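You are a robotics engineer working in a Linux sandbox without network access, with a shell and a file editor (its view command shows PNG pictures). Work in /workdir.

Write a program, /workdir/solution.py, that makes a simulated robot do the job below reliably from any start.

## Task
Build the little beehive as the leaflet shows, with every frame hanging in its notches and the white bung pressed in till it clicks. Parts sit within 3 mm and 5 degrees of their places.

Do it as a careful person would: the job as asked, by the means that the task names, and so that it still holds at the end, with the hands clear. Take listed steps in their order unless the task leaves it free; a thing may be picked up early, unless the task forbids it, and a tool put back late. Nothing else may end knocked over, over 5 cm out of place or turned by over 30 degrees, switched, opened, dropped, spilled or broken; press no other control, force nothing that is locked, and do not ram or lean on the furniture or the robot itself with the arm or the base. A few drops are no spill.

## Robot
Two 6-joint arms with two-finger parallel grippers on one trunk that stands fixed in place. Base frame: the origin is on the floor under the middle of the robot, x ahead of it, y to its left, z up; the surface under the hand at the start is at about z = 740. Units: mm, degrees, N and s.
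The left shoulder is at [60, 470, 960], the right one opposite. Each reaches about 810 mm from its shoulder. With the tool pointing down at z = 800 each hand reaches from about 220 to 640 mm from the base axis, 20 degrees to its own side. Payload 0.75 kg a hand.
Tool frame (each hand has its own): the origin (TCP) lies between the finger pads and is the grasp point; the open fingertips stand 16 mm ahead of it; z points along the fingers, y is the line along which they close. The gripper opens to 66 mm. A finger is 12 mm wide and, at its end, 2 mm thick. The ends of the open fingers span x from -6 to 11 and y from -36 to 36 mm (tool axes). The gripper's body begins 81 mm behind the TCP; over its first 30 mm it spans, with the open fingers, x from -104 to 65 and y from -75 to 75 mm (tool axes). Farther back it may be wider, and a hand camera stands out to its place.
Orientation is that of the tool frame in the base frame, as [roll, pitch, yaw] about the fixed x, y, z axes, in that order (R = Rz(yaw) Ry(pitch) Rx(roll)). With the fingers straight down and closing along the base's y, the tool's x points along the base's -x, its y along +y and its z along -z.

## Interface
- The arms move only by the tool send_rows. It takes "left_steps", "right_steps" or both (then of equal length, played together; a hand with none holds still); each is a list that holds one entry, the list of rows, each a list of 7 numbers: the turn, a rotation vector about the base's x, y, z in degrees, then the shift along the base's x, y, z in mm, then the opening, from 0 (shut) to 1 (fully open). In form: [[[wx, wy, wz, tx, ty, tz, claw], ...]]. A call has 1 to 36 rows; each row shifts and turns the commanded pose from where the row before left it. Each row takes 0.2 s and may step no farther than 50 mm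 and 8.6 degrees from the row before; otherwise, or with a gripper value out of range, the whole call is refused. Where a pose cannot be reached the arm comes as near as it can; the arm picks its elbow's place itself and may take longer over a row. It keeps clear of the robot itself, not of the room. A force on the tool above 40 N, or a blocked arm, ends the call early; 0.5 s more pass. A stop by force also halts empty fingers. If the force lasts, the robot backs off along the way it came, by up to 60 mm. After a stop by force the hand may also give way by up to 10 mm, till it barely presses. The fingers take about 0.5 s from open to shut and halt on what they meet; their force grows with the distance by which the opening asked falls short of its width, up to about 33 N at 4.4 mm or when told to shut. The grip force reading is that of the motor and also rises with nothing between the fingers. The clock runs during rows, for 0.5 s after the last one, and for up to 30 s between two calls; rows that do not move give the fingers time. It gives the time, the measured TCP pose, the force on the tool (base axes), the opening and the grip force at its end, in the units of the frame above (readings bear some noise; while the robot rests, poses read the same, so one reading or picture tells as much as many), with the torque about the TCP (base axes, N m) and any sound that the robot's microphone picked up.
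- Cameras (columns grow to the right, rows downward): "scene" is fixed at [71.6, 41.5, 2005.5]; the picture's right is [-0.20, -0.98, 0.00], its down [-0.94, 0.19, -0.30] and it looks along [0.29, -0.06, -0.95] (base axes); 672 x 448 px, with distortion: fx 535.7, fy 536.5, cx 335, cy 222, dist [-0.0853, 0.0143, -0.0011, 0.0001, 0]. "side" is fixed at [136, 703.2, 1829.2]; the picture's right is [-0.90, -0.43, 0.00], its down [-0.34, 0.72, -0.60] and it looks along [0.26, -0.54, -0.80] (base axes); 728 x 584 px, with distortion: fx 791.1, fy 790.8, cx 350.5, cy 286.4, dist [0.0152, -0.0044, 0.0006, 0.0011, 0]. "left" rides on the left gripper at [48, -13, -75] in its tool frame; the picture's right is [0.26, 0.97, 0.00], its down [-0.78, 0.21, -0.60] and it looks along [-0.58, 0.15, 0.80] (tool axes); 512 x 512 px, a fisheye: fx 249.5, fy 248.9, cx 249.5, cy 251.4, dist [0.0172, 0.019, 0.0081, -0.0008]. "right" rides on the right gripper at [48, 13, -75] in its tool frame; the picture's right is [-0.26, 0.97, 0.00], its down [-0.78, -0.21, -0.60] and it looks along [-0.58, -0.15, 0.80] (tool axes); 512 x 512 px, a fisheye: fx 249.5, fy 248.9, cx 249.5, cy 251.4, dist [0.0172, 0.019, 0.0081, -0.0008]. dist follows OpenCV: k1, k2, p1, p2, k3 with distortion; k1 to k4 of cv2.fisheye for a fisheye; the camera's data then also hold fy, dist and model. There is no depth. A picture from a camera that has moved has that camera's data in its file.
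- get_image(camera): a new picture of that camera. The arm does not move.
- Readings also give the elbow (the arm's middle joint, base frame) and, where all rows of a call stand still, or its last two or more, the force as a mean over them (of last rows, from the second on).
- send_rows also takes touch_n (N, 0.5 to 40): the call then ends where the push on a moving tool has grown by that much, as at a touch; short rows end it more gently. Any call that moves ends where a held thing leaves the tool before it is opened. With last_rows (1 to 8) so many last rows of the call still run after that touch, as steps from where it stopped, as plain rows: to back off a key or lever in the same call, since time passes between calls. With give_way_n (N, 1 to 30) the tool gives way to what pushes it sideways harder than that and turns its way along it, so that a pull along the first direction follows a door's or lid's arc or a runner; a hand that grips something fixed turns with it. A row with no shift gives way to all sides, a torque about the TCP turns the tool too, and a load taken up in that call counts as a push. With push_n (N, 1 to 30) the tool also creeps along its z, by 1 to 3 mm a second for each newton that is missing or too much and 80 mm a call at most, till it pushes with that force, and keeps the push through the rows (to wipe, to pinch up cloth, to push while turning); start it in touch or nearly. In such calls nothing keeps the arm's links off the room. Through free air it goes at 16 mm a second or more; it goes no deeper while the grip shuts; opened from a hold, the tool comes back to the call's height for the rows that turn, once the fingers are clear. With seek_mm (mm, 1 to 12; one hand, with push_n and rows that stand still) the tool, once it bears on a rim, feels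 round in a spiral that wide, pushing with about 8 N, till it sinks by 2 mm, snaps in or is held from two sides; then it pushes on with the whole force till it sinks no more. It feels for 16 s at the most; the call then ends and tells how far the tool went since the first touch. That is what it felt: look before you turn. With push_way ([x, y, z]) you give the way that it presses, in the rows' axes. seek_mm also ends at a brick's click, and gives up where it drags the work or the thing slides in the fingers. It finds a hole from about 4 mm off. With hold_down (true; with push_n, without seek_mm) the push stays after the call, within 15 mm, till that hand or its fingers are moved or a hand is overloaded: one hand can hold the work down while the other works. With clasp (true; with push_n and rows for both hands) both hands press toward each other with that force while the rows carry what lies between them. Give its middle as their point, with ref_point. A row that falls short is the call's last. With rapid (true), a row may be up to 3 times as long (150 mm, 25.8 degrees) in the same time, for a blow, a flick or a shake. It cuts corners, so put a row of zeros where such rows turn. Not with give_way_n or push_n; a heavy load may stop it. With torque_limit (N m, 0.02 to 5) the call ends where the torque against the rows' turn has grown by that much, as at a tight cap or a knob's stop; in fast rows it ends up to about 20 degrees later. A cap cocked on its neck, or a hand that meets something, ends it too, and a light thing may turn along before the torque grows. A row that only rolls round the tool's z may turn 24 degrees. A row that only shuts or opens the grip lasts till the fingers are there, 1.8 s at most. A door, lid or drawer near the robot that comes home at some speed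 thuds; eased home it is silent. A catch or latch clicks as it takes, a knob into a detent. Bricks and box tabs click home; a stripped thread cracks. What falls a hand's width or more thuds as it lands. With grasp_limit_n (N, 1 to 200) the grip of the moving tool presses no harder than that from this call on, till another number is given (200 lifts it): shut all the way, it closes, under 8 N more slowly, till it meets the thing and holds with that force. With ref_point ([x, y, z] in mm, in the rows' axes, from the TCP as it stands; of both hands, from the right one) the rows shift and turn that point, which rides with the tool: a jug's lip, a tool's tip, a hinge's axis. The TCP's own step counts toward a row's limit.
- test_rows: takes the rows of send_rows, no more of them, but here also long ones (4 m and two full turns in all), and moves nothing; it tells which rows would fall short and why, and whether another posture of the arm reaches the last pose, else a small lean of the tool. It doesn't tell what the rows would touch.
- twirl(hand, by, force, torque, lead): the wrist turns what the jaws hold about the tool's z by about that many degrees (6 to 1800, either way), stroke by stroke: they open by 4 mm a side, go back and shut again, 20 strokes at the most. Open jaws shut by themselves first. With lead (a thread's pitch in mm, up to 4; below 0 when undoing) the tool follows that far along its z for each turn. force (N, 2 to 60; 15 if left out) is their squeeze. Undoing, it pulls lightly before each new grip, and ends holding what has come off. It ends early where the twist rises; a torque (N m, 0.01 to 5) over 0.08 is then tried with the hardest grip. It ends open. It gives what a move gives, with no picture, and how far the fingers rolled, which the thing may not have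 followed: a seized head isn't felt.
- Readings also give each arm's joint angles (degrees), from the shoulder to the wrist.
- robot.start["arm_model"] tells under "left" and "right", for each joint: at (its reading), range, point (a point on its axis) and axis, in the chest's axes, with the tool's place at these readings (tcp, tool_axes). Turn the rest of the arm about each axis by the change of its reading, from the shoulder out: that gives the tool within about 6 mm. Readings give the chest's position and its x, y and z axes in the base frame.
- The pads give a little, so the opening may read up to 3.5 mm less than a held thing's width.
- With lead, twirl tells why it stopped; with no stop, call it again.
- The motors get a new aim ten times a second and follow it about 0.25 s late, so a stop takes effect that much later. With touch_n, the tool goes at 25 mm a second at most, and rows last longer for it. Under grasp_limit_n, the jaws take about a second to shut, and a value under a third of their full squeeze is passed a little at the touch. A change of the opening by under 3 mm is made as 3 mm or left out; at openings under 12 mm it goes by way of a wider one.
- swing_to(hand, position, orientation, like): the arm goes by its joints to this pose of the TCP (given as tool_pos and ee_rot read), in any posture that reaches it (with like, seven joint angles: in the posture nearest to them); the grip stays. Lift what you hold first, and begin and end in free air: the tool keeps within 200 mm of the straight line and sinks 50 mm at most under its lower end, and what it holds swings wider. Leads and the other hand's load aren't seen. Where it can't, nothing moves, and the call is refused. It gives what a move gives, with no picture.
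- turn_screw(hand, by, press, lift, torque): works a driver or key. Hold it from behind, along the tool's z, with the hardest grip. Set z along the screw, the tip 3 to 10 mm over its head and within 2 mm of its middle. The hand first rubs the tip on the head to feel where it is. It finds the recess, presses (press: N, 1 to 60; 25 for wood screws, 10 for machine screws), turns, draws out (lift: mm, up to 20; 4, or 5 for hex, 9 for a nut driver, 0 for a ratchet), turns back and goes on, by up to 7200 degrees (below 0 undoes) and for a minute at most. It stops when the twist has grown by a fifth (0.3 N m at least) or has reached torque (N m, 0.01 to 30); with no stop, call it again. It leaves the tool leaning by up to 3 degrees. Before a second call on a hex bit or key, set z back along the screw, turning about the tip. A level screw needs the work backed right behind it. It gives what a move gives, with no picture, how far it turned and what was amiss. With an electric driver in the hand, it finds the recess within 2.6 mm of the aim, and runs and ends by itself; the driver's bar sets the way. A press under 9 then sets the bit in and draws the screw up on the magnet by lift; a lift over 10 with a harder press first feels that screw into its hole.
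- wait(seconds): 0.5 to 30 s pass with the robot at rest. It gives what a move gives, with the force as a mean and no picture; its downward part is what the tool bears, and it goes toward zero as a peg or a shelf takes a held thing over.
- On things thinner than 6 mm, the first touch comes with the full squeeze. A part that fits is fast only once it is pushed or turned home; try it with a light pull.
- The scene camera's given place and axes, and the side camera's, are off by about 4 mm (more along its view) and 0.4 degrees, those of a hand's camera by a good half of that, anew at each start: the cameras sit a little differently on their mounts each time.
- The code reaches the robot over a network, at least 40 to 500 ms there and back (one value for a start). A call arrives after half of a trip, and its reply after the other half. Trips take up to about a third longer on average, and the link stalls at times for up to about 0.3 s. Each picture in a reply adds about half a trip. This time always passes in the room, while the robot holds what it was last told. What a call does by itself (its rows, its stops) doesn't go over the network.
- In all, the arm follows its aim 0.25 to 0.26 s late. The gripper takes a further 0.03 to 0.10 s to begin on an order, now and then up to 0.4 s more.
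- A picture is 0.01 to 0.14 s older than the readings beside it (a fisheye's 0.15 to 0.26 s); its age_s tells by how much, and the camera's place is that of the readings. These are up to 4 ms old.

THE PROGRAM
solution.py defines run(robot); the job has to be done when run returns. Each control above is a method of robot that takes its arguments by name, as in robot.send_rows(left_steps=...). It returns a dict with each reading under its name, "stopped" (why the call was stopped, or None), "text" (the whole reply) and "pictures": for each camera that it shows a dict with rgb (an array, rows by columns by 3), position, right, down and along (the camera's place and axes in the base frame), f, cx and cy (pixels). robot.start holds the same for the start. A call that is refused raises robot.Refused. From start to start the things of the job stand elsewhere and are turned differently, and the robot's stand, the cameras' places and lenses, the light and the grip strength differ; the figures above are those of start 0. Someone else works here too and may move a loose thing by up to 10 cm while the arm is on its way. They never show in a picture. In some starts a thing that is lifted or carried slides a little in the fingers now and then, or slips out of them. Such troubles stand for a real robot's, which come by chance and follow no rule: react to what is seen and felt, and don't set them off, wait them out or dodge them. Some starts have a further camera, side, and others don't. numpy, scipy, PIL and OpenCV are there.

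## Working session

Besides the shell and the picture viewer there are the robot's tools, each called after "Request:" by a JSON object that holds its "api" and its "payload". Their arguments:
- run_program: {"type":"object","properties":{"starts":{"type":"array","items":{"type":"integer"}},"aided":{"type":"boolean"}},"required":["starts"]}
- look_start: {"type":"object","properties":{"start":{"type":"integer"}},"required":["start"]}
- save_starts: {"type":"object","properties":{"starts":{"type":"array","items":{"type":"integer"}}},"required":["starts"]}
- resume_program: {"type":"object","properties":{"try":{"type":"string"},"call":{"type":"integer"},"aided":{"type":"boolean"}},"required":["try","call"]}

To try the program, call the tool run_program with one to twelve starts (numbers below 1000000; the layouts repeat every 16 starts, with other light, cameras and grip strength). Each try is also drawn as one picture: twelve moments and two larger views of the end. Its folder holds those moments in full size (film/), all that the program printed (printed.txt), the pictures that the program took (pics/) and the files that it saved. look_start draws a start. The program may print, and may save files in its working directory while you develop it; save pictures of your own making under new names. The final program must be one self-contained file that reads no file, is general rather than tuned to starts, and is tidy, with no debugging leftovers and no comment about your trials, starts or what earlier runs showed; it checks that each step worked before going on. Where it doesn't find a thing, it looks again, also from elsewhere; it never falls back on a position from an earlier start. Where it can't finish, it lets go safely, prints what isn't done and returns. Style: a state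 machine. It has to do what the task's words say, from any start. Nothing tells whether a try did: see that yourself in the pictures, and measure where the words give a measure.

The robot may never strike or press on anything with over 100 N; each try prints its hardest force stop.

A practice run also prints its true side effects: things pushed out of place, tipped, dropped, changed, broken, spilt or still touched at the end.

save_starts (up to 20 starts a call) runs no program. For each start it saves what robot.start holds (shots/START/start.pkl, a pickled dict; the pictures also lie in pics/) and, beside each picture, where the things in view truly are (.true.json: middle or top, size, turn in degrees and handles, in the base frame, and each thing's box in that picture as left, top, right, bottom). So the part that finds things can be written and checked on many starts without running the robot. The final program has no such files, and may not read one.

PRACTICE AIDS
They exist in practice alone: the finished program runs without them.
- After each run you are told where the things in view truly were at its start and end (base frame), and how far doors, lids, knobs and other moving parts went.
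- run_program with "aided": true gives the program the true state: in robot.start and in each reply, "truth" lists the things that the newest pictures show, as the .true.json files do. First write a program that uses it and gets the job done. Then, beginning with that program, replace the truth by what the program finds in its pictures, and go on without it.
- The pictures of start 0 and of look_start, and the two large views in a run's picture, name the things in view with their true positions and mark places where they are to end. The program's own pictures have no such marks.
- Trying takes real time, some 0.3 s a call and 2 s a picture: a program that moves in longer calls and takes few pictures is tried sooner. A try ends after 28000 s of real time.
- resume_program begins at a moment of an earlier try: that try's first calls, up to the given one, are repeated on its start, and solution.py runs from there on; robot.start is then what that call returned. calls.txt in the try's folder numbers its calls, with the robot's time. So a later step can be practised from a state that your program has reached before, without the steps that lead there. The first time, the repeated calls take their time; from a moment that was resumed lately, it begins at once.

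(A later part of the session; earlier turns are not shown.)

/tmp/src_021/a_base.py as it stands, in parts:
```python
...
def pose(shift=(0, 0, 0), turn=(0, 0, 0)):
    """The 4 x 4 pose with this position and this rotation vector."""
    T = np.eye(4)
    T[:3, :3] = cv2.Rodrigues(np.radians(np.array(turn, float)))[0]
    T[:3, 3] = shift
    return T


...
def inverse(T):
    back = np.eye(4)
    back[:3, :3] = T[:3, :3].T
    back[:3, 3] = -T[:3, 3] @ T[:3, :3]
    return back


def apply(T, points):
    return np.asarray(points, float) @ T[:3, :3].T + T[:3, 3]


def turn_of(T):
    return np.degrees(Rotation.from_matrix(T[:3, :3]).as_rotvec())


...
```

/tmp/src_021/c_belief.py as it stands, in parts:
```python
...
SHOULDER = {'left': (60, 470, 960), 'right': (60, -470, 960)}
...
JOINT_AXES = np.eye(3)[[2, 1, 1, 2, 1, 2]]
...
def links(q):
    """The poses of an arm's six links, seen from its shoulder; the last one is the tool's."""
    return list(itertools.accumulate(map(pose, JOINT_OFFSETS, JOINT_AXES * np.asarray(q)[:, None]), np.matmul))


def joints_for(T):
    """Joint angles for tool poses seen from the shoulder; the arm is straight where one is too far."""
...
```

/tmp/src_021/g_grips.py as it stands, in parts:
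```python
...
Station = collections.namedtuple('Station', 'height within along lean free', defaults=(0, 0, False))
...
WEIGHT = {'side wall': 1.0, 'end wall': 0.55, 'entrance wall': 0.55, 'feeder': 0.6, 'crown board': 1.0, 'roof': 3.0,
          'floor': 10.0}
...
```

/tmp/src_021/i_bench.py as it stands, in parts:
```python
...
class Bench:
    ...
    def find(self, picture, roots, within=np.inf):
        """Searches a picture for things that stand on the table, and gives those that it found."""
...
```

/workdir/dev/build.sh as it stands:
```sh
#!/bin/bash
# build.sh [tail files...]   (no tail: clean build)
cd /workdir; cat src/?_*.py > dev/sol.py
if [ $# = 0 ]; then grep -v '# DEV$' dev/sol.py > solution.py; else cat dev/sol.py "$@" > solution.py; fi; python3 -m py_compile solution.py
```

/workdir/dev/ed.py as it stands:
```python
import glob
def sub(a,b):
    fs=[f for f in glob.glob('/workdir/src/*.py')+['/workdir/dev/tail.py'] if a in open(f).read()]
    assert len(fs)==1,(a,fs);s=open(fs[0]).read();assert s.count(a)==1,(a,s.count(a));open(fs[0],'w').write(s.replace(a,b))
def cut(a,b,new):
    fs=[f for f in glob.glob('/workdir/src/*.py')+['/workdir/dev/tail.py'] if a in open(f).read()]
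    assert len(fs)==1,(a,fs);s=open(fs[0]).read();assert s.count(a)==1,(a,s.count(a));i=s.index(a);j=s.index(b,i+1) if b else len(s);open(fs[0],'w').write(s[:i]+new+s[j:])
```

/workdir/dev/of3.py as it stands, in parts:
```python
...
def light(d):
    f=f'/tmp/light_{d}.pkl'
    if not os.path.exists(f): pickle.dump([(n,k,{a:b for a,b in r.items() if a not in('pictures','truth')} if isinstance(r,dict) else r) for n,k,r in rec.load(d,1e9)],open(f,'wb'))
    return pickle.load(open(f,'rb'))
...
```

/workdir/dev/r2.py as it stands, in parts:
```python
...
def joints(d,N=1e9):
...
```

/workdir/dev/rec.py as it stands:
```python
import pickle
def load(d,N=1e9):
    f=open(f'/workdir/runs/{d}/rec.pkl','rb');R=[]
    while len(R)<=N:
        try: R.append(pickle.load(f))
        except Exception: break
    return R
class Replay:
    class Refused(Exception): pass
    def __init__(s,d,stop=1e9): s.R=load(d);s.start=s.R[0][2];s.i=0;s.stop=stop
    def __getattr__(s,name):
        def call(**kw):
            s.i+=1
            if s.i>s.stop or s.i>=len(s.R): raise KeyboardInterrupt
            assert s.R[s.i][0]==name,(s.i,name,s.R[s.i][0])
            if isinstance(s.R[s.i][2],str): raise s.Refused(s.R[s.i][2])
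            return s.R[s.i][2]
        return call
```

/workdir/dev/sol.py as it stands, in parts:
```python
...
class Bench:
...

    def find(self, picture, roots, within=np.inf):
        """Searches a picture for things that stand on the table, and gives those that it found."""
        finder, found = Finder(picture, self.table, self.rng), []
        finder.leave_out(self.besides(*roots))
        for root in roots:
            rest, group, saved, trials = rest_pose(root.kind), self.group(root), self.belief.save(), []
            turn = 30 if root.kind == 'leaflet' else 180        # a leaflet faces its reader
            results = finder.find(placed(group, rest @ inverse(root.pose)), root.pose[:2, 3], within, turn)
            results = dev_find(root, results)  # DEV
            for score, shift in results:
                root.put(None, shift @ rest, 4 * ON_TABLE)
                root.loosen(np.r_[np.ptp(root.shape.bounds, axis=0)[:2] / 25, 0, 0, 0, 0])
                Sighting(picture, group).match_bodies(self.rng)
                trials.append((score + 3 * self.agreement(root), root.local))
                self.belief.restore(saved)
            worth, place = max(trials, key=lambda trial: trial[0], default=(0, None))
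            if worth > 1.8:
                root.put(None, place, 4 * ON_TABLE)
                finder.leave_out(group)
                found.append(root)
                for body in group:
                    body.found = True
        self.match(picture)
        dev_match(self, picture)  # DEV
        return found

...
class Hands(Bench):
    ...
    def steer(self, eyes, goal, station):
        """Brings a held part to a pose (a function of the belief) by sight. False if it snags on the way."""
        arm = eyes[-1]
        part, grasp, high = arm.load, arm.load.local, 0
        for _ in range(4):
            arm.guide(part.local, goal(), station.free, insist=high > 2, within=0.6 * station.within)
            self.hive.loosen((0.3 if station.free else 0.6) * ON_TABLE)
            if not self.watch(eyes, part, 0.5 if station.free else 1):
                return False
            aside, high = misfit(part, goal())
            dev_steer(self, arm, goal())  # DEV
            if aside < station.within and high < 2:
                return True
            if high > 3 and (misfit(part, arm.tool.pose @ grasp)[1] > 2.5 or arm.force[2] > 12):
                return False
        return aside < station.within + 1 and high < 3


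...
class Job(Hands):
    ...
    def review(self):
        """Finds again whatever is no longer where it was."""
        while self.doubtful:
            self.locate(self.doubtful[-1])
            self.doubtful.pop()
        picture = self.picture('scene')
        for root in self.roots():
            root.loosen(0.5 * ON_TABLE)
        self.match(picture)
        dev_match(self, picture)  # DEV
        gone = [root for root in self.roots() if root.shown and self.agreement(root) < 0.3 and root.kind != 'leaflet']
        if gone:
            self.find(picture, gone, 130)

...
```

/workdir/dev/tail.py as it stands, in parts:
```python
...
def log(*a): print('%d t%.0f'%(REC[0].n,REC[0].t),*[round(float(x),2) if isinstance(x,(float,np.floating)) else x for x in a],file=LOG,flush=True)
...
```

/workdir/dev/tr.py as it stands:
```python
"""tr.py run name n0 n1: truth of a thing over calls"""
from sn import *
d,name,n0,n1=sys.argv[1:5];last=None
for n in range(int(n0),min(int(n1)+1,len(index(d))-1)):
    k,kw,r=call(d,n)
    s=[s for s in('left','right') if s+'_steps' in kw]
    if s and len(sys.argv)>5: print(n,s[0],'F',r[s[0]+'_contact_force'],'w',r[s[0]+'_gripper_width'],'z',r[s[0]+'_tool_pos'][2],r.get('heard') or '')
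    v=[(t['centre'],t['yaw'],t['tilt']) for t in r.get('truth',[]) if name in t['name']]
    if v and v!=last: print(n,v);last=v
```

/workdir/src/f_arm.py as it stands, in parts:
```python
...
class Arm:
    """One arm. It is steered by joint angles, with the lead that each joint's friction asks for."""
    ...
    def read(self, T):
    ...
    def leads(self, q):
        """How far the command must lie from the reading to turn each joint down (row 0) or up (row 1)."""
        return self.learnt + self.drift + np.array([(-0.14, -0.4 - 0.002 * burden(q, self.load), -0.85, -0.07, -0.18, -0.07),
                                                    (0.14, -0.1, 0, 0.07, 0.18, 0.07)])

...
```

```bash
cd /workdir && sed -n '/^def in_air/,$p' src/g_grips.py | head -90; grep -n "^Station\|^class Seat" -A3 src/*.py | head -20
```

```text
def in_air(height, within, along=0, lean=0):
    return Station(height, within, along, lean, True)


def corner_first(lean):
    """One corner enters its groove, is moved to the groove's back, and the other corner follows."""
    return [in_air(140, 1.0, -2.5, lean), in_air(127.5, 1.8, -2, lean), in_air(125.5, 1.0, 0.6, lean),
            Station(112, 2.5, 0.5, 0.6 * lean), Station(88, 2.5), Station(45, 2.5)]


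EITHER = (0, 180)
LEAFLET = [
    Seat('side wall', at(0, 62, FLOOR_TOP), [0], corner_first(3.5), slide=40),
    Seat('side wall', at(0, -62, FLOOR_TOP), [0], corner_first(3.5), slide=40),
    Seat('end wall', at(107, 0, FLOOR_TOP, -90), EITHER, corner_first(5.5), slide=40),
    Seat('entrance wall', at(-107, 0, FLOOR_TOP, -90), [0], corner_first(5.5), slide=40),
    Seat('gate', at(-114.5, 0, FLOOR_TOP), [-90],
         [in_air(112, 3, -9), in_air(62, 2, -5, -3), in_air(42, 1.0, -0.5, -3), Station(38, 1.5, 1, -3), Station(26, 2.5, 0.6, -2)],
         slide=12, guide='entrance wall'),
    Seat('feeder', at(77, 0, FLOOR_TOP), EITHER, [in_air(140, 2, -5), in_air(106, 1.2, -5), in_air(70, 2, -2), in_air(11, 0.8)],
         slide=3),
    Seat('excluder', at(EXCLUDER_NOTCH, 0, WALL_TOP), EITHER, [in_air(106, 1.2), in_air(70, 1.8), in_air(13, 0.9)],
         slide=4, guide='side wall'),
    *(Seat('frame', at(x, 0, WALL_TOP), EITHER, [in_air(98, 1.8), in_air(50, 2.5), in_air(13, 0.9)], slide=4, guide='side wall')
      for x in FRAME_NOTCHES),
    Seat('crown board', at(z=WALL_TOP), [0], [in_air(45, 2.5), in_air(31, 1.3), Station(17, 2.5)]),
    Seat('bung', at(HOLE_X, 0, WALL_TOP), range(0, 360, 30), [in_air(35, 2), in_air(10, 0.7)], guide='crown board'),
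    Seat('roof', at(z=POST_TOP - 30), EITHER, [in_air(50, 3), in_air(36, 1.6), in_air(5, 1.2)]),
]
# The height at which the free hand's camera aims while a part goes in, and how near it may come.
WATCHING = {'gate': (50, 150), 'crown board': (110, 210), 'roof': (90, 270)}

# Ridges to take a thing by: middle of the top, yaw, width, places along it, depth of the tips, depth per cos(tilt).
HANDLES = {
    'side wall': [((0, 0, 100), 0, 10, range(-75, 76, 15), 20, 12)],
    'end wall': [((0, 0, 100), 0, 10, range(-40, 41, 10), 12, 12)],
    'entrance wall': [((0, 0, 100), 0, 10, range(-40, 41, 10), 12, 12)],
    'gate': [((0, -9, 51.5), 90, 24, [0], 10, 3)],
    'feeder': [((0, 0, 84), 0, 11, (-5, 0, 5), 10, 3), ((15.5, 0, 84), 90, 2.6, (-20, 20), 12, 3),
               ((-15.5, 0, 84), 90, 2.6, (-20, 20), 12, 3)],
    'excluder': [((0, 0, 0), 90, 8, range(-40, 41, 10), 9, 4)],
    'frame': [((0, 0, 0), 90, 18, range(-40, 41, 10), 8, 3)],
    'crown board': [((0, 0, 21.6), 0, 16, range(-20, 21, 10), 13, 0)],
    'bung': [((0, 0, 19.6), yaw, 30, [0], 9.5, 0) for yaw in range(0, 180, 30)],
    'roof': [((0, 0, 55), 0, 17, range(-20, 21, 5), 15.5, 0)],
    'floor': [((x, y, POST_TOP), yaw, 23.4, (0, 6, 12), 20, 3) for x in (-107, 107) for y in (-62, 62) for yaw in (0, 90)],
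}
WEIGHT = {'side wall': 1.0, 'end wall': 0.55, 'entrance wall': 0.55, 'feeder': 0.6, 'crown board': 1.0, 'roof': 3.0,
          'floor': 10.0}
TILTS = (-20, 0, 10, 20, 30, 40, 50, 60, 68)
HOVER = 55
MOST_BURDEN = 1420


class Grip:
    """Where the tool is in a thing's axes while it holds the thing, with the fingers shut on it or loosely round it."""

    def __init__(self, tool, width, cost=0, shut=True):
        self.tool, self.width, self.cost, self.shut = tool, width, cost, shut

    def room(self, T, obstacles, gap):
        """The gripper's clearance, opened by this gap, while the thing is at T."""
        return clearance(apply(T @ self.tool, hand_skin(round(min(self.width + gap, FULL_OPENING)))), obstacles, 8)


@functools.lru_cache(None)
def grips_of(kind):
    grips = []
    for top, yaw, width, places, depth, more in HANDLES[kind]:
        for side, place, tilt in itertools.product((0, 180), places, TILTS):
            sin, cos = np.sin(np.radians(tilt)), np.cos(np.radians(tilt))
            tool = at(*top, yaw + side) @ tool_pose((place, 0, 5.5 * abs(sin) - depth - more * cos), 0, tilt)
            lever = norm((tool @ PAD)[:2, 3] - (top[:2] if kind == 'floor' else 0)) * WEIGHT.get(kind, 0.4)
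            grip = Grip(tool, width, (lever / 50) ** 2 + ((tilt - 15) / 55) ** 2)
            if grip.room(np.eye(4), [(shape_of(kind), np.eye(4))], 5) > 1:
                grips.append(grip)
    return grips


@functools.lru_cache(None)
def ways_into(seat):
    """(grip, the part's pose in the hive, the height at which the fingers let go, cost) for all that fit."""
    ways = []
    for grip, T in itertools.product(grips_of(seat.kind), seat.poses):
        for slide in np.unique(np.linspace(0, seat.slide, 5 if seat.slide > 10 else 2)):
            room = grip.room(at(z=slide) @ T, seat.hive, 4)
            if room > 1:
                ways.append((grip, T, slide, grip.cost + 0.4 * slide / max(seat.slide, 1) + max(0, 4 - room) / 6))
                break
    return ways
src/g_grips.py:5:Station = collections.namedtuple('Station', 'height within along lean free', defaults=(0, 0, False))
src/g_grips.py-6-
src/g_grips.py-7-
src/g_grips.py:8:class Seat:
src/g_grips.py-9-    """A part's place: the poses that count, the stations on the way down to it, how far the part may slide
src/g_grips.py-10-    home by itself, and the kind of part whose play moves the place."""
src/g_grips.py-11-
```

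```bash
cd /workdir && grep -n "'gate':\|'entrance wall':" -A3 src/b_kit.py | head -14; sed -n 12,28p src/g_grips.py; cd dev; for f in ../runs/02[01]*/log.txt; do echo -n "$(echo $f | cut -d/ -f3 | cut -c10-) "; awk '/== take gate/{g=$6" "$(NF-6)} /== insert gate/{p=1} /== release gate/{p=0} p&&/steer z(38|26)/{print} /CHECK gate/{print g, $0}' $f | python3 -c "
import sys,re
o=''
for l in sys.stdin:
    v=[[float(x) for x in m.split()] for m in re.findall(r'\[([^\]]*)\]',l)]
    if 'z38' in l: last=v
    elif 'z26' in l:
        if last: o+=' %s(m%.1f,%.1f,z%.1f,y%.1f tb%.1f,%.1f h%.0f)'%('SNAG%.0f'%v[0][0] if v[0][2]>6 else 'ok',*last[0][:3],last[0][5],*last[2][:2],last[1][2]);last=None
    else: o+=' '+' '.join(l.split()[:2])+' end tb%.1f,%.1f'%tuple(v[1][:2])
print(o.replace('0.','.'))"; done
```

```text
68:    'entrance wall': [box('yellow', 56, 5, (12, 100)), box('yellow', (15.5, 56), 5, (0, 12), 'x'),
69-                      box('steel', (20.7, 24.8), (-10, -5), (0, 35), 'x'),
70-                      box('steel', (16, 24.8), (-12.4, -10), (0, 35), 'x')],
71:    'gate': [box('red', 19.8, 2, (0, 52)), box('red', 11.6, (-21, -2), (40.2, 51.5)),
72-             box('robot', 5.5, (-2.05, 0), (0, 6.5))],
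73-    'feeder': [box('orange', (14.1, 16.6), 53.7, (0, 84), 'x'), box('orange', 14.1, (51.5, 53.7), (0, 84), 'y'),
74-               box('orange', 14.1, 5.7, (68, 84)), box('orange', 14.1, 51.5, (0, 3))],
    def __init__(self, kind, place, yaws, approach, slide=0, guide=None):
        self.kind, self.axes, self.poses = kind, place, [place @ turned(z=yaw) for yaw in yaws]
        self.approach, self.above, self.slide, self.guide = approach, approach[0].height, slide, guide

    def stations(self, place, slide, side=1):
        """The stations down to where the part is let go, with its poses; a leaning part leads with one side's corner."""
        side = side if self.approach[0].lean else 1
        return [(s, self.axes @ at(side * s.along, 0, s.height) @ turned(y=side * s.lean) @ inverse(self.axes) @ place)
                for s in [s for s in self.approach if s.height > slide + 4] + [Station(slide, 2.5)]]

    def hive(self):
        """What stands before this part goes in."""
        return [(shape_of('floor'), np.eye(4))] + [(shape_of(s.kind), s.poses[0]) for s in LEAFLET[:LEAFLET.index(self)]]


def in_air(height, within, along=0, lean=0):
100  ok(m-.3,-1.0,z.1,y.0 tb1.7,.8 h-2) left 20 end tb-.2,-.1
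102  ok(m1.0,-1.0,z-1.5,y.2 tb.7,1.9 h-2) left 20 end tb.5,-1.8
103  ok(m-.6,-1.0,z-1.9,y-.3 tb1.0,-.3 h-2) left 30 end tb-.0,-.1
105  ok(m.1,-1.0,z-2.0,y-.0 tb.5,.1 h-1) left 20 end tb.9,.5
109  SNAG-2(m-1.1,-.6,z.8,y.0 tb.4,1.1 h-3) ok(m1.1,-.8,z.7,y.1 tb1.0,1.0 h-3) left 20 end tb1.4,-.4
110  SNAG-1(m-1.0,-.3,z1.8,y.1 tb.6,1.8 h-2) left 20 end tb.3,1.3
117  ok(m-.1,-.4,z.6,y-.2 tb.4,-.3 h-3) left 30 end tb-.5,.3
120  ok(m.2,-.8,z-.2,y.1 tb.7,-.3 h-2) left 20 end tb.0,-1.3
96  ok(m1.1,-.7,z-1.1,y-.2 tb1.6,-.6 h-2) right 20 end tb1.0,.6
97  ok(m.7,-1.1,z.4,y.0 tb.6,.3 h2) left 40 end tb.5,-.3
98  ok(m1.0,-.6,z-3.4,y-.0 tb2.0,-.6 h-2) left 30 end tb1.1,-.5
99  ok(m-.9,-.2,z-.5,y.2 tb.2,.5 h-3) left 20 end tb-.4,1.2
128  ok(m.6,-.5,z-.4,y-.2 tb1.2,-.0 h-2) right 20 end tb.8,-.2
129  SNAG-4(m-.6,-.4,z1.5,y-.2 tb1.2,1.3 h-3) SNAG-1(m-.4,-.6,z-.0,y.1 tb1.0,1.4 h-3) SNAG-1(m.0,-1.5,z.0,y.2 tb.3,-.1 h-3) left 30 end tb-.0,-.1
130  ok(m1.1,-.6,z-1.3,y.0 tb.3,-.9 h-1) left 20 end tb.1,-.1
133  ok(m.2,.2,z.5,y.3 tb.2,1.2 h-2) left 30 end tb-.3,1.7
135  SNAG1(m.4,-.8,z1.2,y-.1 tb-.3,-.5 h-2) SNAG2(m.5,-.5,z-.4,y-.4 tb.3,-1.1 h-2) ok(m-.0,-.6,z-.4,y-.0 tb1.5,-.7 h-1) left 30 end tb.4,-.7
137  ok(m.5,-.8,z-.5,y.1 tb1.2,-1.0 h-1) left 20 end tb.4,.3
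138  ok(m.2,-1.1,z-.7,y-.0 tb1.4,.1 h-2) left 20 end tb.9,-.5
139  ok(m-.0,-.1,z.6,y.4 tb.9,1.0 h-2) right 20 end tb1.0,.3
140  ok(m.3,-1.3,z-.1,y-.0 tb.6,.6 h-2) right 20 end tb-.0,-.1
141  SNAG-4(m-.9,-.3,z.9,y-.1 tb1.0,-.4 h-3) SNAG-5(m-.3,-1.0,z.8,y.1 tb.4,-.2 h-3) SNAG-6(m.4,-1.1,z-.7,y.2 tb1.2,-.2 h-3) ok(m1.2,-.8,z-1.9,y.1 tb1.1,.2 h-0) left 20 end tb.5,-.2
142  ok(m1.4,-.9,z-.6,y.2 tb1.3,1.1 h-2) left 20 end tb1.4,.3
143  ok(m.0,-.1,z.6,y-.2 tb.9,1.2 h-2) left 20 end tb.6,1.2
```

```bash
cd /workdir/dev; grep -h ">>" ../runs/0{1,2}*/log.txt | sed -E 's/^[0-9]+ t[0-9]+ +//; s/[0-9]+/N/g' | cut -c1-170 | sort | uniq -c | sort -rn | head -14; ./lg 021_start140 141 308 | cut -c1-112 | sed -E 's/ tilt.*//'
```

```text
    178 >> {'stops so far': N}
     33 >> {'heard': 'snap'}
     17 >> {'stops so far': 'N, the hardest at N N'}
      7 >> {'stopped': 'stopped in row N (right hand): the force on the tool passed its limit at N N (the readings are from after the stop); the commanded pose is now the measure
      6 >> {'stopped': 'stopped in row N (right hand): the arm was blocked; the commanded pose is now the measured one', 'stopped in row N (right hand)': 'the arm was blocked; th
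      3 >> {'stopped': 'stopped in row N (left hand): the force on the tool passed its limit at N N (the readings are from after the stop); the commanded pose is now the measured
      2 >> {'stopped': 'stopped in row N (right hand): the held thing left the tool; the commanded pose is now the measured one', 'stopped in row N (right hand)': 'the held thing
      1 >> {'stopped': 'stopped in row N (left hand): the held thing left the tool; the commanded pose is now the measured one', 'stopped in row N (left hand)': 'the held thing l
      1 >> {'stopped': 'stopped in row N (left hand): the arm was blocked; the commanded pose is now the measured one', 'stops so far': N, 'stopped in row N (left hand)': 'the ar
      1 >> {'right hand out of reach, approached as far as the arm can': "row N (row N: the arm would meet the robot's body; short by N.N mm and N.N degrees)"}
      1 >> {'heard': 'thud, thud'}
141 plan 19 [547.4 -52.8 -63.9] end->(507,-133,-176) ent->(527,-43,-86) fee->(537,-53,-124)
141 == take side wall left grip [-24.8 .0 89.2]
161 == carry side wall
167 == insert side wall
173 z140 [-.4 .6 -.3 .1 .2 .2] hand [.2 .7 -.1] Fz -.5 T-B [-.3 .0 .4]
176 z127 [.6 .6 -1.6 -.2 -.1 .2] hand [.3 .7 -.1] Fz .6 T-B [-.1 .7 .2]
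179 z125 [-.2 .9 -1.0 .0 .2 .2] hand [.3 .7 -.1] Fz -2.2 T-B [-.6 .1 -.4]
182 z125 [-.3 .9 -1.1 .1 .2 .2] hand [.4 .7 -.0] Fz -2.2 T-B [-.5 .0 -.3]
186 z125 [-.4 .4 -.8 -.1 .1 .0] hand [.4 .8 -.1] Fz -3.0 T-B [-.3 .4 -.6]
189 z112 [.9 -.4 4.2 .1 -.2 .2] hand [.2 .6 -.2] Fz -.4 T-B [-.6 .5 -.2]
192 z112 [.5 .4 -2.7 .4 -.7 .1] hand [.1 .5 -.5] Fz 2.2 T-B [-.9 .4 -.3]
195 z88 [-.4 -.3 -5.0 .0 -.2 -.0] hand [.0 .4 -.6] Fz -1.5 T-B [-.9 -.1 -1.0]
198 z45 [-.4 -.3 -3.3 .1 -.2 -.0] hand [.1 .2 -.5] Fz 3.7 T-B [-.9 -.0 -.7]
201 z30 [1.5 .7 5.7 .1 -.1 .2] hand [.1 .2 .4] Fz 9.5 T-B [-.7 -1.1 -.7]
204 z30 [1.9 1.6 8.9 .7 -.4 .2] hand [.1 .2 2.2] Fz 16.4 T-B [-.4 -.5 -1.9]
210 z140 [1.2 1.1 1.4 .3 -.5 .1] hand [.1 .4 1.8] Fz -.8 T-B [-.2 -.4 -.3]
214 z140 [-.0 .1 1.0 .2 -.2 .0] hand [.0 .6 1.8] Fz -1.0 T-B [.4 -.3 .1]
217 z127 [.5 -.5 -1.4 -.2 -.2 -.1] hand [.0 .5 1.6] Fz 2.4 T-B [-.5 -.0 .0]
223 z125 [-.2 .4 -1.5 .3 -.9 .0] hand [.2 .4 1.3] Fz .6 T-B [-.6 -.1 -1.0]
226 z112 [-1.5 .5 -2.7 .2 .4 -.1] hand [.2 .6 1.5] Fz -4.4 T-B [-.3 -.8 -.3]
229 z88 [-.7 .1 -1.9 .1 -.2 -.0] hand [.0 .2 1.1] Fz -1.7 T-B [-.6 -.4 -1.1]
232 z45 [-1.3 -.2 -2.3 -.1 .3 .2] hand [-.1 .0 1.1] Fz -1.8 T-B [-.0 .6 -.7]
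235 z32 [.6 -.3 4.5 -.1 -.2 .2] hand [.0 .1 1.3] Fz .9 T-B [-.6 .3 -1.0]
238 z32 [1.1 -.7 4.8 -.2 -.3 .1] hand [.0 -.0 1.4] Fz 8.2 T-B [-.1 .1 -.3]
241 z32 [1.0 -.7 4.7 -.2 -.2 .1] hand [.0 -.2 1.5] Fz 10.9 T-B [-.0 .1 -.2]
244 z32 [.8 -.8 4.6 -.4 -.2 .0] hand [-.1 -.1 1.7] Fz 15.7 T-B [.1 .0 -.1]
250 z140 [1.5 -.5 3.9 .3 -.9 -.2] hand [.1 .4 .9] Fz -2.6 T-B [.1 .3 -.7]
256 z140 [-.4 .3 .2 .1 -.3 .2] hand [.1 .5 .8] Fz 3.3 T-B [-.0 .2 -.2]
261 z127 [-2.8 4.6 -.5 .1 -1.1 -1.7] hand [.1 .6 -.3] Fz -.8 T-B [-.4 .2 -.1]
267 z128 [-.8 -.7 -2.7 .3 -.3 -.4] hand [.2 .5 -.8] Fz -1.8 T-B [-.8 1.1 -.7]
273 z126 [-1.0 1.6 -.7 -.0 -2.1 -1.1] hand [.3 .2 -2.8] Fz -4.8 T-B [.9 .8 -.8]
279 z140 [-.4 .1 -.6 .2 .1 .1] hand [.5 .2 -2.9] Fz -3.0 T-B [.4 .2 -.3]
283 z128 [.1 .6 .3 .0 -.1 .2] hand [.5 .2 -2.8] Fz -3.1 T-B [1.1 .4 -.7]
289 z126 [.5 .5 .6 .1 .4 .0] hand [.6 .2 -2.8] Fz -.7 T-B [.6 .6 -.0]
292 z112 [-1.1 -.6 -3.5 .2 .3 -.1] hand [.7 .2 -2.9] Fz -1.6 T-B [.8 -.4 -.4]
295 z88 [-1.4 -.5 -3.7 .2 .1 -.1] hand [.7 .0 -3.2] Fz -3.5 T-B [.3 -.0 -.3]
298 z45 [-1.4 -.1 -1.6 .2 .3 .1] hand [.4 -.0 -3.5] Fz -2.4 T-B [.2 -.4 -.3]
301 z30 [-1.1 .4 -1.3 .1 .1 .0] hand [.3 -.0 -3.5] Fz 5.4 T-B [.6 -.1 -.7]
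301 == release side wall
304 == check side wall
307 CHECK side wall [-.4 .8 .3 .2 -.3 -.2] T-B [.4 .2 -.3]
307 == choose side wall
308 plan 16 [539.9 -59.0 -61.2] end->(530,-59,59) fee->(530,-49,231)
308 == slide_hive end wall
```

```bash
cd /workdir/dev; export OMP_NUM_THREADS=1; python3 - <<'E'
from ed import *
sub("'height within along lean free', defaults=(0, 0, False))","'height within along lean free spare', defaults=(0, 0, False, 0))")
sub("""        side = side if self.approach[0].lean else 1
""","""        side = side if self.approach[0].lean else 1
        last = Station(slide, 2.5, spare=max(self.slide - slide - 4, 0))
""")
sub("+ [Station(slide, 2.5)]]","+ [last]]")
sub("""arm.force[2] > 12):
                return False
        return aside < station.within + 1 and high < 3""","""arm.force[2] > 12):
                break
        return aside < station.within + 1 and high < 3 + station.spare""")
sub("            if aside < station.within and high < 2:","            if aside < station.within and high < 2 + min(station.spare, 5):")
E
sed -n 1,5p ../src/g_grips.py; grep -H "TROUBLE.*left the tool" ../runs/0{1,2}*/log.txt | cut -c1-70; grep -v "steer\|slide miss" ../runs/021_start142/log.txt | awk '($1>=93&&$1<=124)||($1>=540&&$1<=541)||($1>=770&&$1<=790)' | cut -c1-170 | grep -v "^1[01]. .*look"; python3 tr.py 021_start142 "feed hole bung" 0 800 | tail -12 | cut -c1-600
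```

```text
# ---------------------------------------------------------------------------------------------------- seats and grips

Station = collections.namedtuple('Station', 'height within along lean free spare', defaults=(0, 0, False, 0))
../runs/011_start1/log.txt:36 t129 TROUBLE the left arm stopped: stopp
../runs/013_start48/log.txt:203 t384 TROUBLE the right arm stopped: st
../runs/017_start75/log.txt:206 t375 TROUBLE the right arm stopped: st
93 t198   look scene.8 lea.9 roo.6 rac1.0 sid.9 end.9 ent.8 cra.9 fra1.0 fra1.0 fra1.0 fra1.0 exc.6 cro.8 fee.7 flo.8 blo.9 bun.8
93 t198 == set_aside bung 
93 t198 == take bung right grip [-0.6  0.0 27.1] tilt 10 lean 0 slide 0 cost 1.5
96 t217   look right.9 roo.9 cro.8 fee1.0 flo.8 bun1.0
111 t242 == carry bung 
114 t248 == insert bung 
118 t253 == release bung 
121 t258 == check bung 
123 t260   look right1.0 bun1.0
123 t260 CHECK bung [-0.8 -0.9 -0.0  0.0  0.0 -0.0] T-B [-1.1 -6.0 -0.3] tilt 0
123 t260 == choose bung 
124 t260   look scene.8 lea.9 roo.6 rac1.0 sid.9 sid.9 end.9 ent.8 cra.9 fra1.0 fra1.0 fra1.0 fra1.0 exc.7 cro.9 fee.7 flo.8 blo.9 gat.8 bun.9
124 t260 plan 10 [543.6  22.9  94.0] sid->(514,33,251)
124 t260 == slide_hive side wall 
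540 t956   look right.8 left.8 lea.4 roo.9 rac.6 sid.8 sid.8 end.9 ent.8 cra.6 fra.6 fra1.0 fra.7 exc.8 fee.7 flo.8 blo.9
540 t956 CHECK excluder [ 0.9 -0.2 -0.2 -0.1 -0.0 -0.2] T-B [-0.2 -0.4  0.2] tilt 0
540 t956 == choose excluder 
541 t956   look scene.8 lea.9 roo.6 rac1.0 sid.9 sid.6 ent.5 cra.8 fra1.0 fra1.0 fra1.0 fra1.0 exc.8 cro.9 fee.2 flo.8 blo1.0 gat.8 bun.3
541 t956 BADFIND bung [0.61, 0.53, 0.6, 0.45] [141.5 -16.0   0.0   0.0   0.0   0.0]
541 t956   look scene.8 lea.9 roo.6 rac1.0 sid.9 sid.6 ent.4 cra.8 fra1.0 fra1.0 fra1.0 fra1.0 exc.7 cro.9 fee.2 flo.8 blo1.0 gat.8
541 t956 plan 3 [ 510.7   48.5 -102.7] 
541 t956 == take frame left grip [ -0.0 -42.2   7.0] tilt 20 lean 0 slide 0.0 cost 0.5
770 t1317   look left.8 right.8 lea.7 roo.7 rac.7 ent.8 cra.8 cro.9 flo.8 blo1.0 gat1.0
770 t1317 CHECK crown board [ 0.6 -0.5  0.4  0.2 -0.0  0.2] T-B [-0.0 -0.2 -0.4] tilt 0
770 t1317 == choose crown board 
771 t1317   look scene.8 lea.9 roo.7 rac1.0 sid.7 cra.9 cro.9 flo.8 blo.9
771 t1317 plan 1 [ 510.7   48.6 -102.7] 
771 t1317 == take bung right grip [10.3  5.9 25.7] tilt 60 lean 0 slide 0.0 cost 0.8
773 t1326   look right.7 lea.3 roo.7 end.9 cra.7 flo.9 blo.8 bun.0
773 t1326 BADFIND bung [0.35, 0.3] [ 105.3 -142.9    0.0    0.0    0.0    0.0]
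773 t1326   look right.7 lea.3 roo.7 end.9 cra.7 flo.9 blo.8 bun.0
773 t1326 TROUBLE the bung is not where it was
773 t1326 == recover bung 
779 t1336 == choose bung 
782 t1346   look right1.0 roo1.0
782 t1346   look right1.0 roo1.0 bun.9
783 t1346   look scene.8 lea.9 roo.6 rac1.0 sid.6 cra.9 cro.9 flo.7 blo1.0 bun.7
783 t1346 plan 0 [ 510.7   48.7 -102.7] 
783 t1346 == take bung right grip [-2.2  0.0 27.9] tilt 20 lean 0 slide 0.0 cost 0.0
785 t1356   look right.8 lea.2 roo.8 bun1.0
789 t1363   look right.8 lea.3 roo.7 bun.9
110 [([435.0, -149.0, 772.0], 139.0, 1)]
111 [([434.0, -149.0, 773.0], 139.0, 0)]
113 [([476.0, -596.0, 780.0], 99.0, 1)]
115 [([475.0, -595.0, 770.0], 99.0, 0)]
116 [([476.0, -595.0, 770.0], 99.0, 0)]
117 [([476.0, -597.0, 752.0], 99.0, 1)]
119 [([476.0, -597.0, 752.0], 99.0, 0)]
120 [([478.0, -598.0, 750.0], 99.0, 0)]
793 [([478.0, -596.0, 750.0], 99.0, 0)]
795 [([476.0, -597.0, 772.0], 99.0, 0)]
796 [([477.0, -596.0, 773.0], 99.0, 0)]
798 [([487.0, -41.0, 899.0], 109.0, 2)]
```

```bash
cd /workdir/dev; export OMP_NUM_THREADS=1; python3 - <<'E'
from ed import *
sub("    def find(self, picture, roots, within=np.inf):","    def find(self, picture, roots, within=np.inf, least=1.8):")
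sub("            if worth > 1.8:","            if worth > least:")
sub("self.find(picture, gone, 130)","self.find(picture, gone, 130, least=2.6)")
E
./build.sh dev/tail.py; cat > fr.py <<'E'
"""collects free moves for the friction model"""
from of3 import *
import glob,re
def moves(d):
    R=light(d);L=[(int(m[1]),m[2],m[3].strip()) for m in re.finditer(r'(?m)^(\d+) t\d+ == (\w+) ([a-z ]*?)(?: left| right| $|None)',open(f'../runs/{d}/log.txt').read())]
    Z=[(int(m[1]),float(m[2])) for m in re.finditer(r'(?m)^(\d+) t\d+ +steer z(-?\d+)',open(f'../runs/{d}/log.txt').read())]
    C={};Q={};out=[]
    for n,(name,kw,r) in enumerate(R):
        if isinstance(r,str): continue
        if name=='swing_to': C[kw['hand']]=pose(kw['position'],Rotation.from_euler('xyz',kw['orientation'],degrees=True).as_rotvec(degrees=True))
        if name!='send_rows': continue
        s='left' if 'left_steps' in kw else 'right';S=inverse(pose(SHOULDER[s]));O=[joints_for(S@C[s])];rows=np.array(kw[s+'_steps'][0])
        for row in rows:
            p=C[s][:3,3]+row[3:6].round(1);C[s]=pose(turn=row[:3].round(2))@C[s];C[s][:3,3]=p;O.append(joints_for(S@C[s]))
        q=joints_for(S@pose(r[s+'_tool_pos'],Rotation.from_euler('xyz',r[s+'_ee_rot'],degrees=True).as_rotvec(degrees=True)));q0=Q.get(s,q);Q[s]=q
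        if r['stopped']: C[s]=inverse(S)@links(q)[-1];continue
        z=np.flatnonzero(~rows[:-1,:6].any(1)&~rows[1:,:6].any(1))
        if not len(z) or z[-1]<2 or (d=='021_start143' and s=='right' and n>230): continue
        k=z[-1] if rows[-1,:6].any() else z[-1]-1;O=np.array(O);_,st,kind=[l for l in L if l[0]<n][-1]
        held=rows[-1,6]==0 and r[s+'_gripper_width']>.5;zz=next((h for m,h in Z if m>n),0)
        free=(st in('take','carry','calibrate','check') or st in('slide_hive','draw_near') and rows[-1,6]>.45 or st=='insert' and zz>{'side wall':120,'end wall':120,'entrance wall':120,'gate':40,'crown board':25}.get(kind,8))
        if free: out.append(dict(d=d,n=n,s=s,st=st,kind=kind if held else None,q=q,q0=q0,lead=O[k]-q,hold=O[-1]-q,last=O[k]-O[k-1],last2=O[k]-O[max(k-2,1)],rows=k,first=O[1]-O[0],go=O[k]-O[1]))
    return out
if __name__=='__main__':
    M=sum((moves(p.split('/')[-1]) for a in sys.argv[1:] for p in sorted(glob.glob('/workdir/runs/'+a))),[]);pickle.dump(M,open('/tmp/moves.pkl','wb'));print(len(M))
E
python3 fr.py '017*' '020*' '021*'; cat > fr2.py <<'E'
from of3 import *
import types,matplotlib;matplotlib.use('Agg');import matplotlib.pyplot as P
E
python3 -c "import matplotlib" ; sed -n 1,12p plot.py | cut -c1-200
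```

```text
11228
import numpy as np,cv2
COL=[(200,0,0),(0,0,220),(0,150,0),(0,160,220),(160,0,160),(120,120,0),(0,0,0)]
def panel(series,title='',w=450,h=200):
    im=np.full((h,w,3),255,np.uint8)
    series=[(np.arange(len(s)),np.asarray(s)) if np.ndim(s[0])==0 else s for s in series]
    X=np.concatenate([s[0] for s in series]);Y=np.concatenate([s[1] for s in series])
    x0,x1,y0,y1=X.min(),X.max()+1e-9,np.nanmin(Y),np.nanmax(Y)+1e-9
    fy=lambda y:h-8-(y-y0)/(y1-y0)*(h-26)
    if y0<0<y1: cv2.line(im,(40,int(fy(0))),(w,int(fy(0))),(200,200,200))
    for s,c in zip(series,COL*5):
        P=np.c_[40+(np.asarray(s[0])-x0)/(x1-x0)*(w-48),fy(np.asarray(s[1]))].astype(np.int32)
        if len(s)<3: cv2.polylines(im,[P],False,c,1,cv2.LINE_AA)Traceback (most recent call last):
  File "<string>", line 1, in <module>
    import matplotlib
ModuleNotFoundError: No module named 'matplotlib'
```

```bash
cd /workdir/dev; export OMP_NUM_THREADS=1; cat > fr2.py <<'E'
from of3 import *
import types
M=pickle.load(open('/tmp/moves.pkl','rb'));g=lambda k:np.array([m[k] for m in M])
q,lead,last,dq=g('q'),g('lead'),g('last2'),g('q')-g('q0');W=np.array([WEIGHT.get(m['kind'],.3) if m['kind'] else 0 for m in M]);W[W>5]=0
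run=np.unique([m['d']+m['s'] for m in M],return_inverse=True)[1]
# gravity levers: for each joint, torque of unit weights at elbow, wrist, hand middle, camera side, tcp
def lev(q):
    L=links(q);P=[L[2][:3,3],L[4][:3,3],L[5][:3,3],apply(L[5],(100,0,-100))-apply(L[5],(0,0,-100))];o=np.zeros((6,4))
    for j in range(6):
        a=L[j][:3,:3]@JOINT_AXES[j]
        for k,p in enumerate(P): o[j,k]=a@np.cross(p-(L[j][:3,3] if k<3 else 0),(0,0,-1))/100*(j<2 or k>0)
    return o
V=np.array([lev(x) for x in q]);mad=lambda r:1.48*np.median(abs(r-np.median(r)))
cur=np.array([Arm.leads(types.SimpleNamespace(learnt=0,drift=0,load=types.SimpleNamespace(kind=m['kind']) if m['kind'] and m['kind']!='floor' else None),m['q']) for m in M])
def rob(X,y):
    w=np.ones(len(y))
    for _ in range(8): c=np.linalg.lstsq(X*w[:,None],y*w,rcond=None)[0];r=y-X@c;w=1/np.sqrt(1+(r/(2*mad(r)))**2)
    return c,r
if __name__=='__main__':
 for j in range(6):
  for sg in(-1,1):
    for lo,hi in((.15,1),(1,6),(6,400)):
        i=(sg*last[:,j]>.012)&(sg*dq[:,j]>lo)&(sg*dq[:,j]<hi);r0=lead[i,j]-cur[i,(sg+1)//2,j]
        X=np.c_[np.ones(len(q)),V[:,j],V[:,j,2]*W][i];c,r=rob(X,lead[i,j]);rm=np.array([np.median(r[run[i]==k]) if (run[i]==k).any() else 0 for k in range(run.max()+1)])
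        print(j,sg,lo,i.sum(),'now %.2f±%.2f'%(np.median(r0),mad(r0)),'fit',c,'±%.2f in-run %.2f'%(mad(r),mad(r-rm[run[i]])))
E
python3 fr2.py | sed -E 's/  */ /g; s/([^0-9])0\./\1./g; s/\[ /[/g'
```

```text
0 -1 .15 928 now .05±.08 fit [-.09 .00 .00 .00 .00 .00] ±.08 in-run .07
0 -1 1 12 now -.06±.14 fit [-.17 .00 .00 .00 .00 .00] ±.14 in-run .00
0 -1 6 46 now .07±.09 fit [-.06 .00 .00 .00 .00 .00] ±.09 in-run .00
0 1 .15 948 now -.05±.08 fit [.09 .00 .00 .00 .00 .00] ±.08 in-run .07
0 1 1 10 now -.00±.05 fit [.13 .00 .00 .00 .00 .00] ±.05 in-run .00
0 1 6 47 now -.08±.16 fit [.10 .00 .00 .00 .00 .00] ±.16 in-run .04
1 -1 .15 343 now -.27±.23 fit [-.82 -.34 -.10 -.11 .10 -.05] ±.17 in-run .11
1 -1 1 629 now -.16±.21 fit [-.67 -.22 -.22 -.08 .05 -.05] ±.16 in-run .13
1 -1 6 25 now -.10±.47 fit [-.71 -.77 .02 -.02 .36 -.06] ±.86 in-run .00
1 1 .15 631 now -.30±.31 fit [.47 .07 -.16 -.03 -.04 -.03] ±.15 in-run .12
1 1 1 1531 now -.21±.26 fit [.51 .01 -.13 -.04 .01 -.02] ±.13 in-run .12
1 1 6 269 now -.21±.28 fit [.32 -.02 -.10 -.01 .07 -.03] ±.19 in-run .12
2 -1 .15 1186 now .17±.26 fit [-.70 -.00 .03 .01 .07 -.02] ±.23 in-run .21
2 -1 1 458 now .19±.28 fit [-1.38 -.00 .08 .20 .05 -.04] ±.25 in-run .21
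2 -1 6 55 now .18±.41 fit [.63 .00 -.28 -.15 -.05 -.02] ±.42 in-run .08
2 1 .15 1219 now -.04±.25 fit [.48 .00 -.19 .01 .02 -.01] ±.23 in-run .21
2 1 1 1709 now -.02±.26 fit [.52 .00 -.19 -.01 -.02 -.02] ±.24 in-run .22
2 1 6 385 now .00±.24 fit [.35 .00 -.15 .01 -.02 -.03] ±.23 in-run .19
3 -1 .15 1967 now .02±.28 fit [-.05 .00 -.00 -.21 .04 -.09] ±.16 in-run .15
3 -1 1 655 now -.02±.31 fit [-.02 .00 -.00 -.22 .05 -.06] ±.21 in-run .19
3 -1 6 221 now -.12±.23 fit [-.03 .00 .00 -.21 .05 -.08] ±.16 in-run .11
3 1 .15 2194 now .02±.23 fit [.05 -.00 .00 -.18 .03 -.11] ±.16 in-run .16
3 1 1 774 now .08±.31 fit [.05 -.00 -.00 -.22 .02 -.11] ±.21 in-run .20
3 1 6 298 now .13±.27 fit [-.00 .00 -.00 -.28 .09 .12] ±.25 in-run .18
4 -1 .15 1643 now .05±.21 fit [-.10 -.00 .00 -.11 -.01 -.05] ±.19 in-run .18
4 -1 1 1821 now .03±.20 fit [-.11 -.00 .00 -.09 .02 -.02] ±.19 in-run .19
4 -1 6 642 now .01±.21 fit [-.10 -.00 -.00 -.14 .01 -.04] ±.20 in-run .18
4 1 .15 1846 now -.12±.22 fit [.10 .00 -.00 -.08 .05 -.05] ±.22 in-run .20
4 1 1 575 now -.08±.21 fit [.11 -.00 -.00 -.21 -.02 -.04] ±.19 in-run .18
4 1 6 129 now -.08±.23 fit [.14 .00 -.00 -.19 .05 .07] ±.23 in-run .12
5 -1 .15 1894 now .02±.20 fit [-.06 .00 -.00 .00 .11 .00] ±.20 in-run .19
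5 -1 1 1107 now .02±.24 fit [-.05 .00 -.00 .00 .04 .00] ±.24 in-run .21
5 -1 6 386 now -.01±.28 fit [-.09 .00 .00 .00 .13 .00] ±.27 in-run .24
5 1 .15 1827 now -.02±.20 fit [.06 .00 .00 .00 .06 .00] ±.21 in-run .19
5 1 1 860 now -.04±.22 fit [.04 .00 -.00 .00 .29 .00] ±.21 in-run .21
5 1 6 301 now -.00±.23 fit [.07 .00 -.00 .00 -.23 .00] ±.23 in-run .17
```

```bash
cd /workdir/dev; export OMP_NUM_THREADS=1; cat > fr3.py <<'E'
from fr2 import *
new=np.zeros_like(cur);np.set_printoptions(precision=3)
F={0:[0],1:[0,1,2,3],2:[0,1,3],3:[0,2,3],4:[0,2,3],5:[0]}
way=np.where((abs(last)>.012)&(np.sign(last)*dq>.15),np.sign(last),0)
for j in range(6):
  for sg in(-1,1):
    X=np.c_[np.ones(len(q)),V[:,j,1],V[:,j,2],V[:,j,2]*W][:,F[j]];i=way[:,j]==sg;c,r=rob(X[i],lead[i,j]);new[:,(sg+1)//2,j]=X@c;print(j,sg,c)
def adapt(base,a,b,a2=0):
    E=np.full(lead.shape,np.nan);st={}
    for k in range(len(M)):
        L,D=st.get(run[k],(np.zeros((2,6)),np.zeros(6)));D=D*np.exp(-abs(dq[k]).max()/15);w=way[k]
        e=lead[k]-np.where(w<0,*(base[k]+L+D));E[k,w!=0]=e[w!=0];e=np.clip(e,-.8,.8)*abs(w);st[run[k]]=L+a*e*np.array([w<0,w>0]),D+b*e
    return np.sqrt(np.nanmean(np.clip(E,-.7,.7)**2,0))
print('cur',adapt(cur,.12,.5))
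for a,b in((.12,.5),(.12,.25),(.12,0),(.06,.25),(.06,.12),(.03,.12),(0,0)): print(a,b,adapt(new,a,b))
E
python3 fr3.py | sed -E 's/  */ /g; s/([^0-9])0\./\1./g; s/\[ /[/g'
```

```text
0 -1 [-.087]
0 1 [.087]
1 -1 [-.413 -.355 -.094 -.049]
1 1 [.449 -.116 -.036 -.023]
2 -1 [-.796 .064 -.024]
2 1 [.480 -.184 -.016]
3 -1 [-.044 -.237 -.084]
3 1 [.048 -.216 -.093]
4 -1 [-.106 -.111 -.034]
4 1 [.104 -.127 -.049]
5 -1 [-.058]
5 1 [.052]
cur [.117 .257 .287 .243 .231 .257]
0.12 .5 [.114 .199 .278 .225 .225 .257]
0.12 .25 [.113 .196 .268 .220 .219 .249]
0.12 0 [.116 .196 .267 .221 .220 .249]
0.06 .25 [.114 .197 .267 .217 .216 .246]
0.06 .12 [.115 .197 .265 .217 .215 .245]
0.03 .12 [.116 .201 .267 .216 .215 .244]
0 0 [.123 .209 .276 .218 .219 .246]
```

```bash
cd /workdir/dev; export OMP_NUM_THREADS=1; python3 - <<'E'
from r2 import *
E=joints('021_start137')+joints('021_start139');mad=lambda r:1.48*np.median(abs(r-np.median(r,0)),0)
D=np.array([e['later']-e['q'] for e in E if 'later' in e]);print(len(D),np.median(D,0),mad(D))
D=np.array([np.r_[(lambda T:(T[:3,3],turn_of(T)))(inverse(links(e['later'])[-1])@links(e['q'])[-1])] for e in E if 'later' in e]);print(np.median(D,0),mad(D))
D=np.array([e['q']-e['q0'] for e in E if abs(e['O'][-1]-e['O'][0]).max()<1e-6]);print('still',len(D),mad(D))
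from of3 import light
R=light('021_start137');D=[];P=[]
for name,kw,r in R:
    if name=='send_rows' and 'left_steps' in kw:
        q=joints_for(inverse(pose(SHOULDER['right']))@pose(r['right_tool_pos'],Rotation.from_euler('xyz',r['right_ee_rot'],degrees=True).as_rotvec(degrees=True)));j=np.delete(r['right_joint angles'],2);D.append(q-j);P.append(np.r_[q,j])
print('pose vs joints',np.median(D,0),mad(np.array(D)));print('idle arm',mad(np.diff(P,axis=0)))
E
```

```text
395 [-0.00 -0.01  0.01  0.02 -0.01  0.03] [ 0.02  0.05  0.08  0.06  0.08  0.07]
[-0.02  0.03  0.02 -0.01 -0.00 -0.04] [ 0.16  0.15  0.16  0.05  0.05  0.04]
still 106 [ 0.02  0.03  0.09  0.11  0.16  0.12]
pose vs joints [ 0.00 -0.10  0.11  0.01 -0.04  0.02] [ 0.05  0.03  0.07  0.07  0.03  0.09]
idle arm [ 0.00  0.00  0.00  0.00  0.00  0.00  0.00  0.00  0.00  0.00  0.00  0.00]
```

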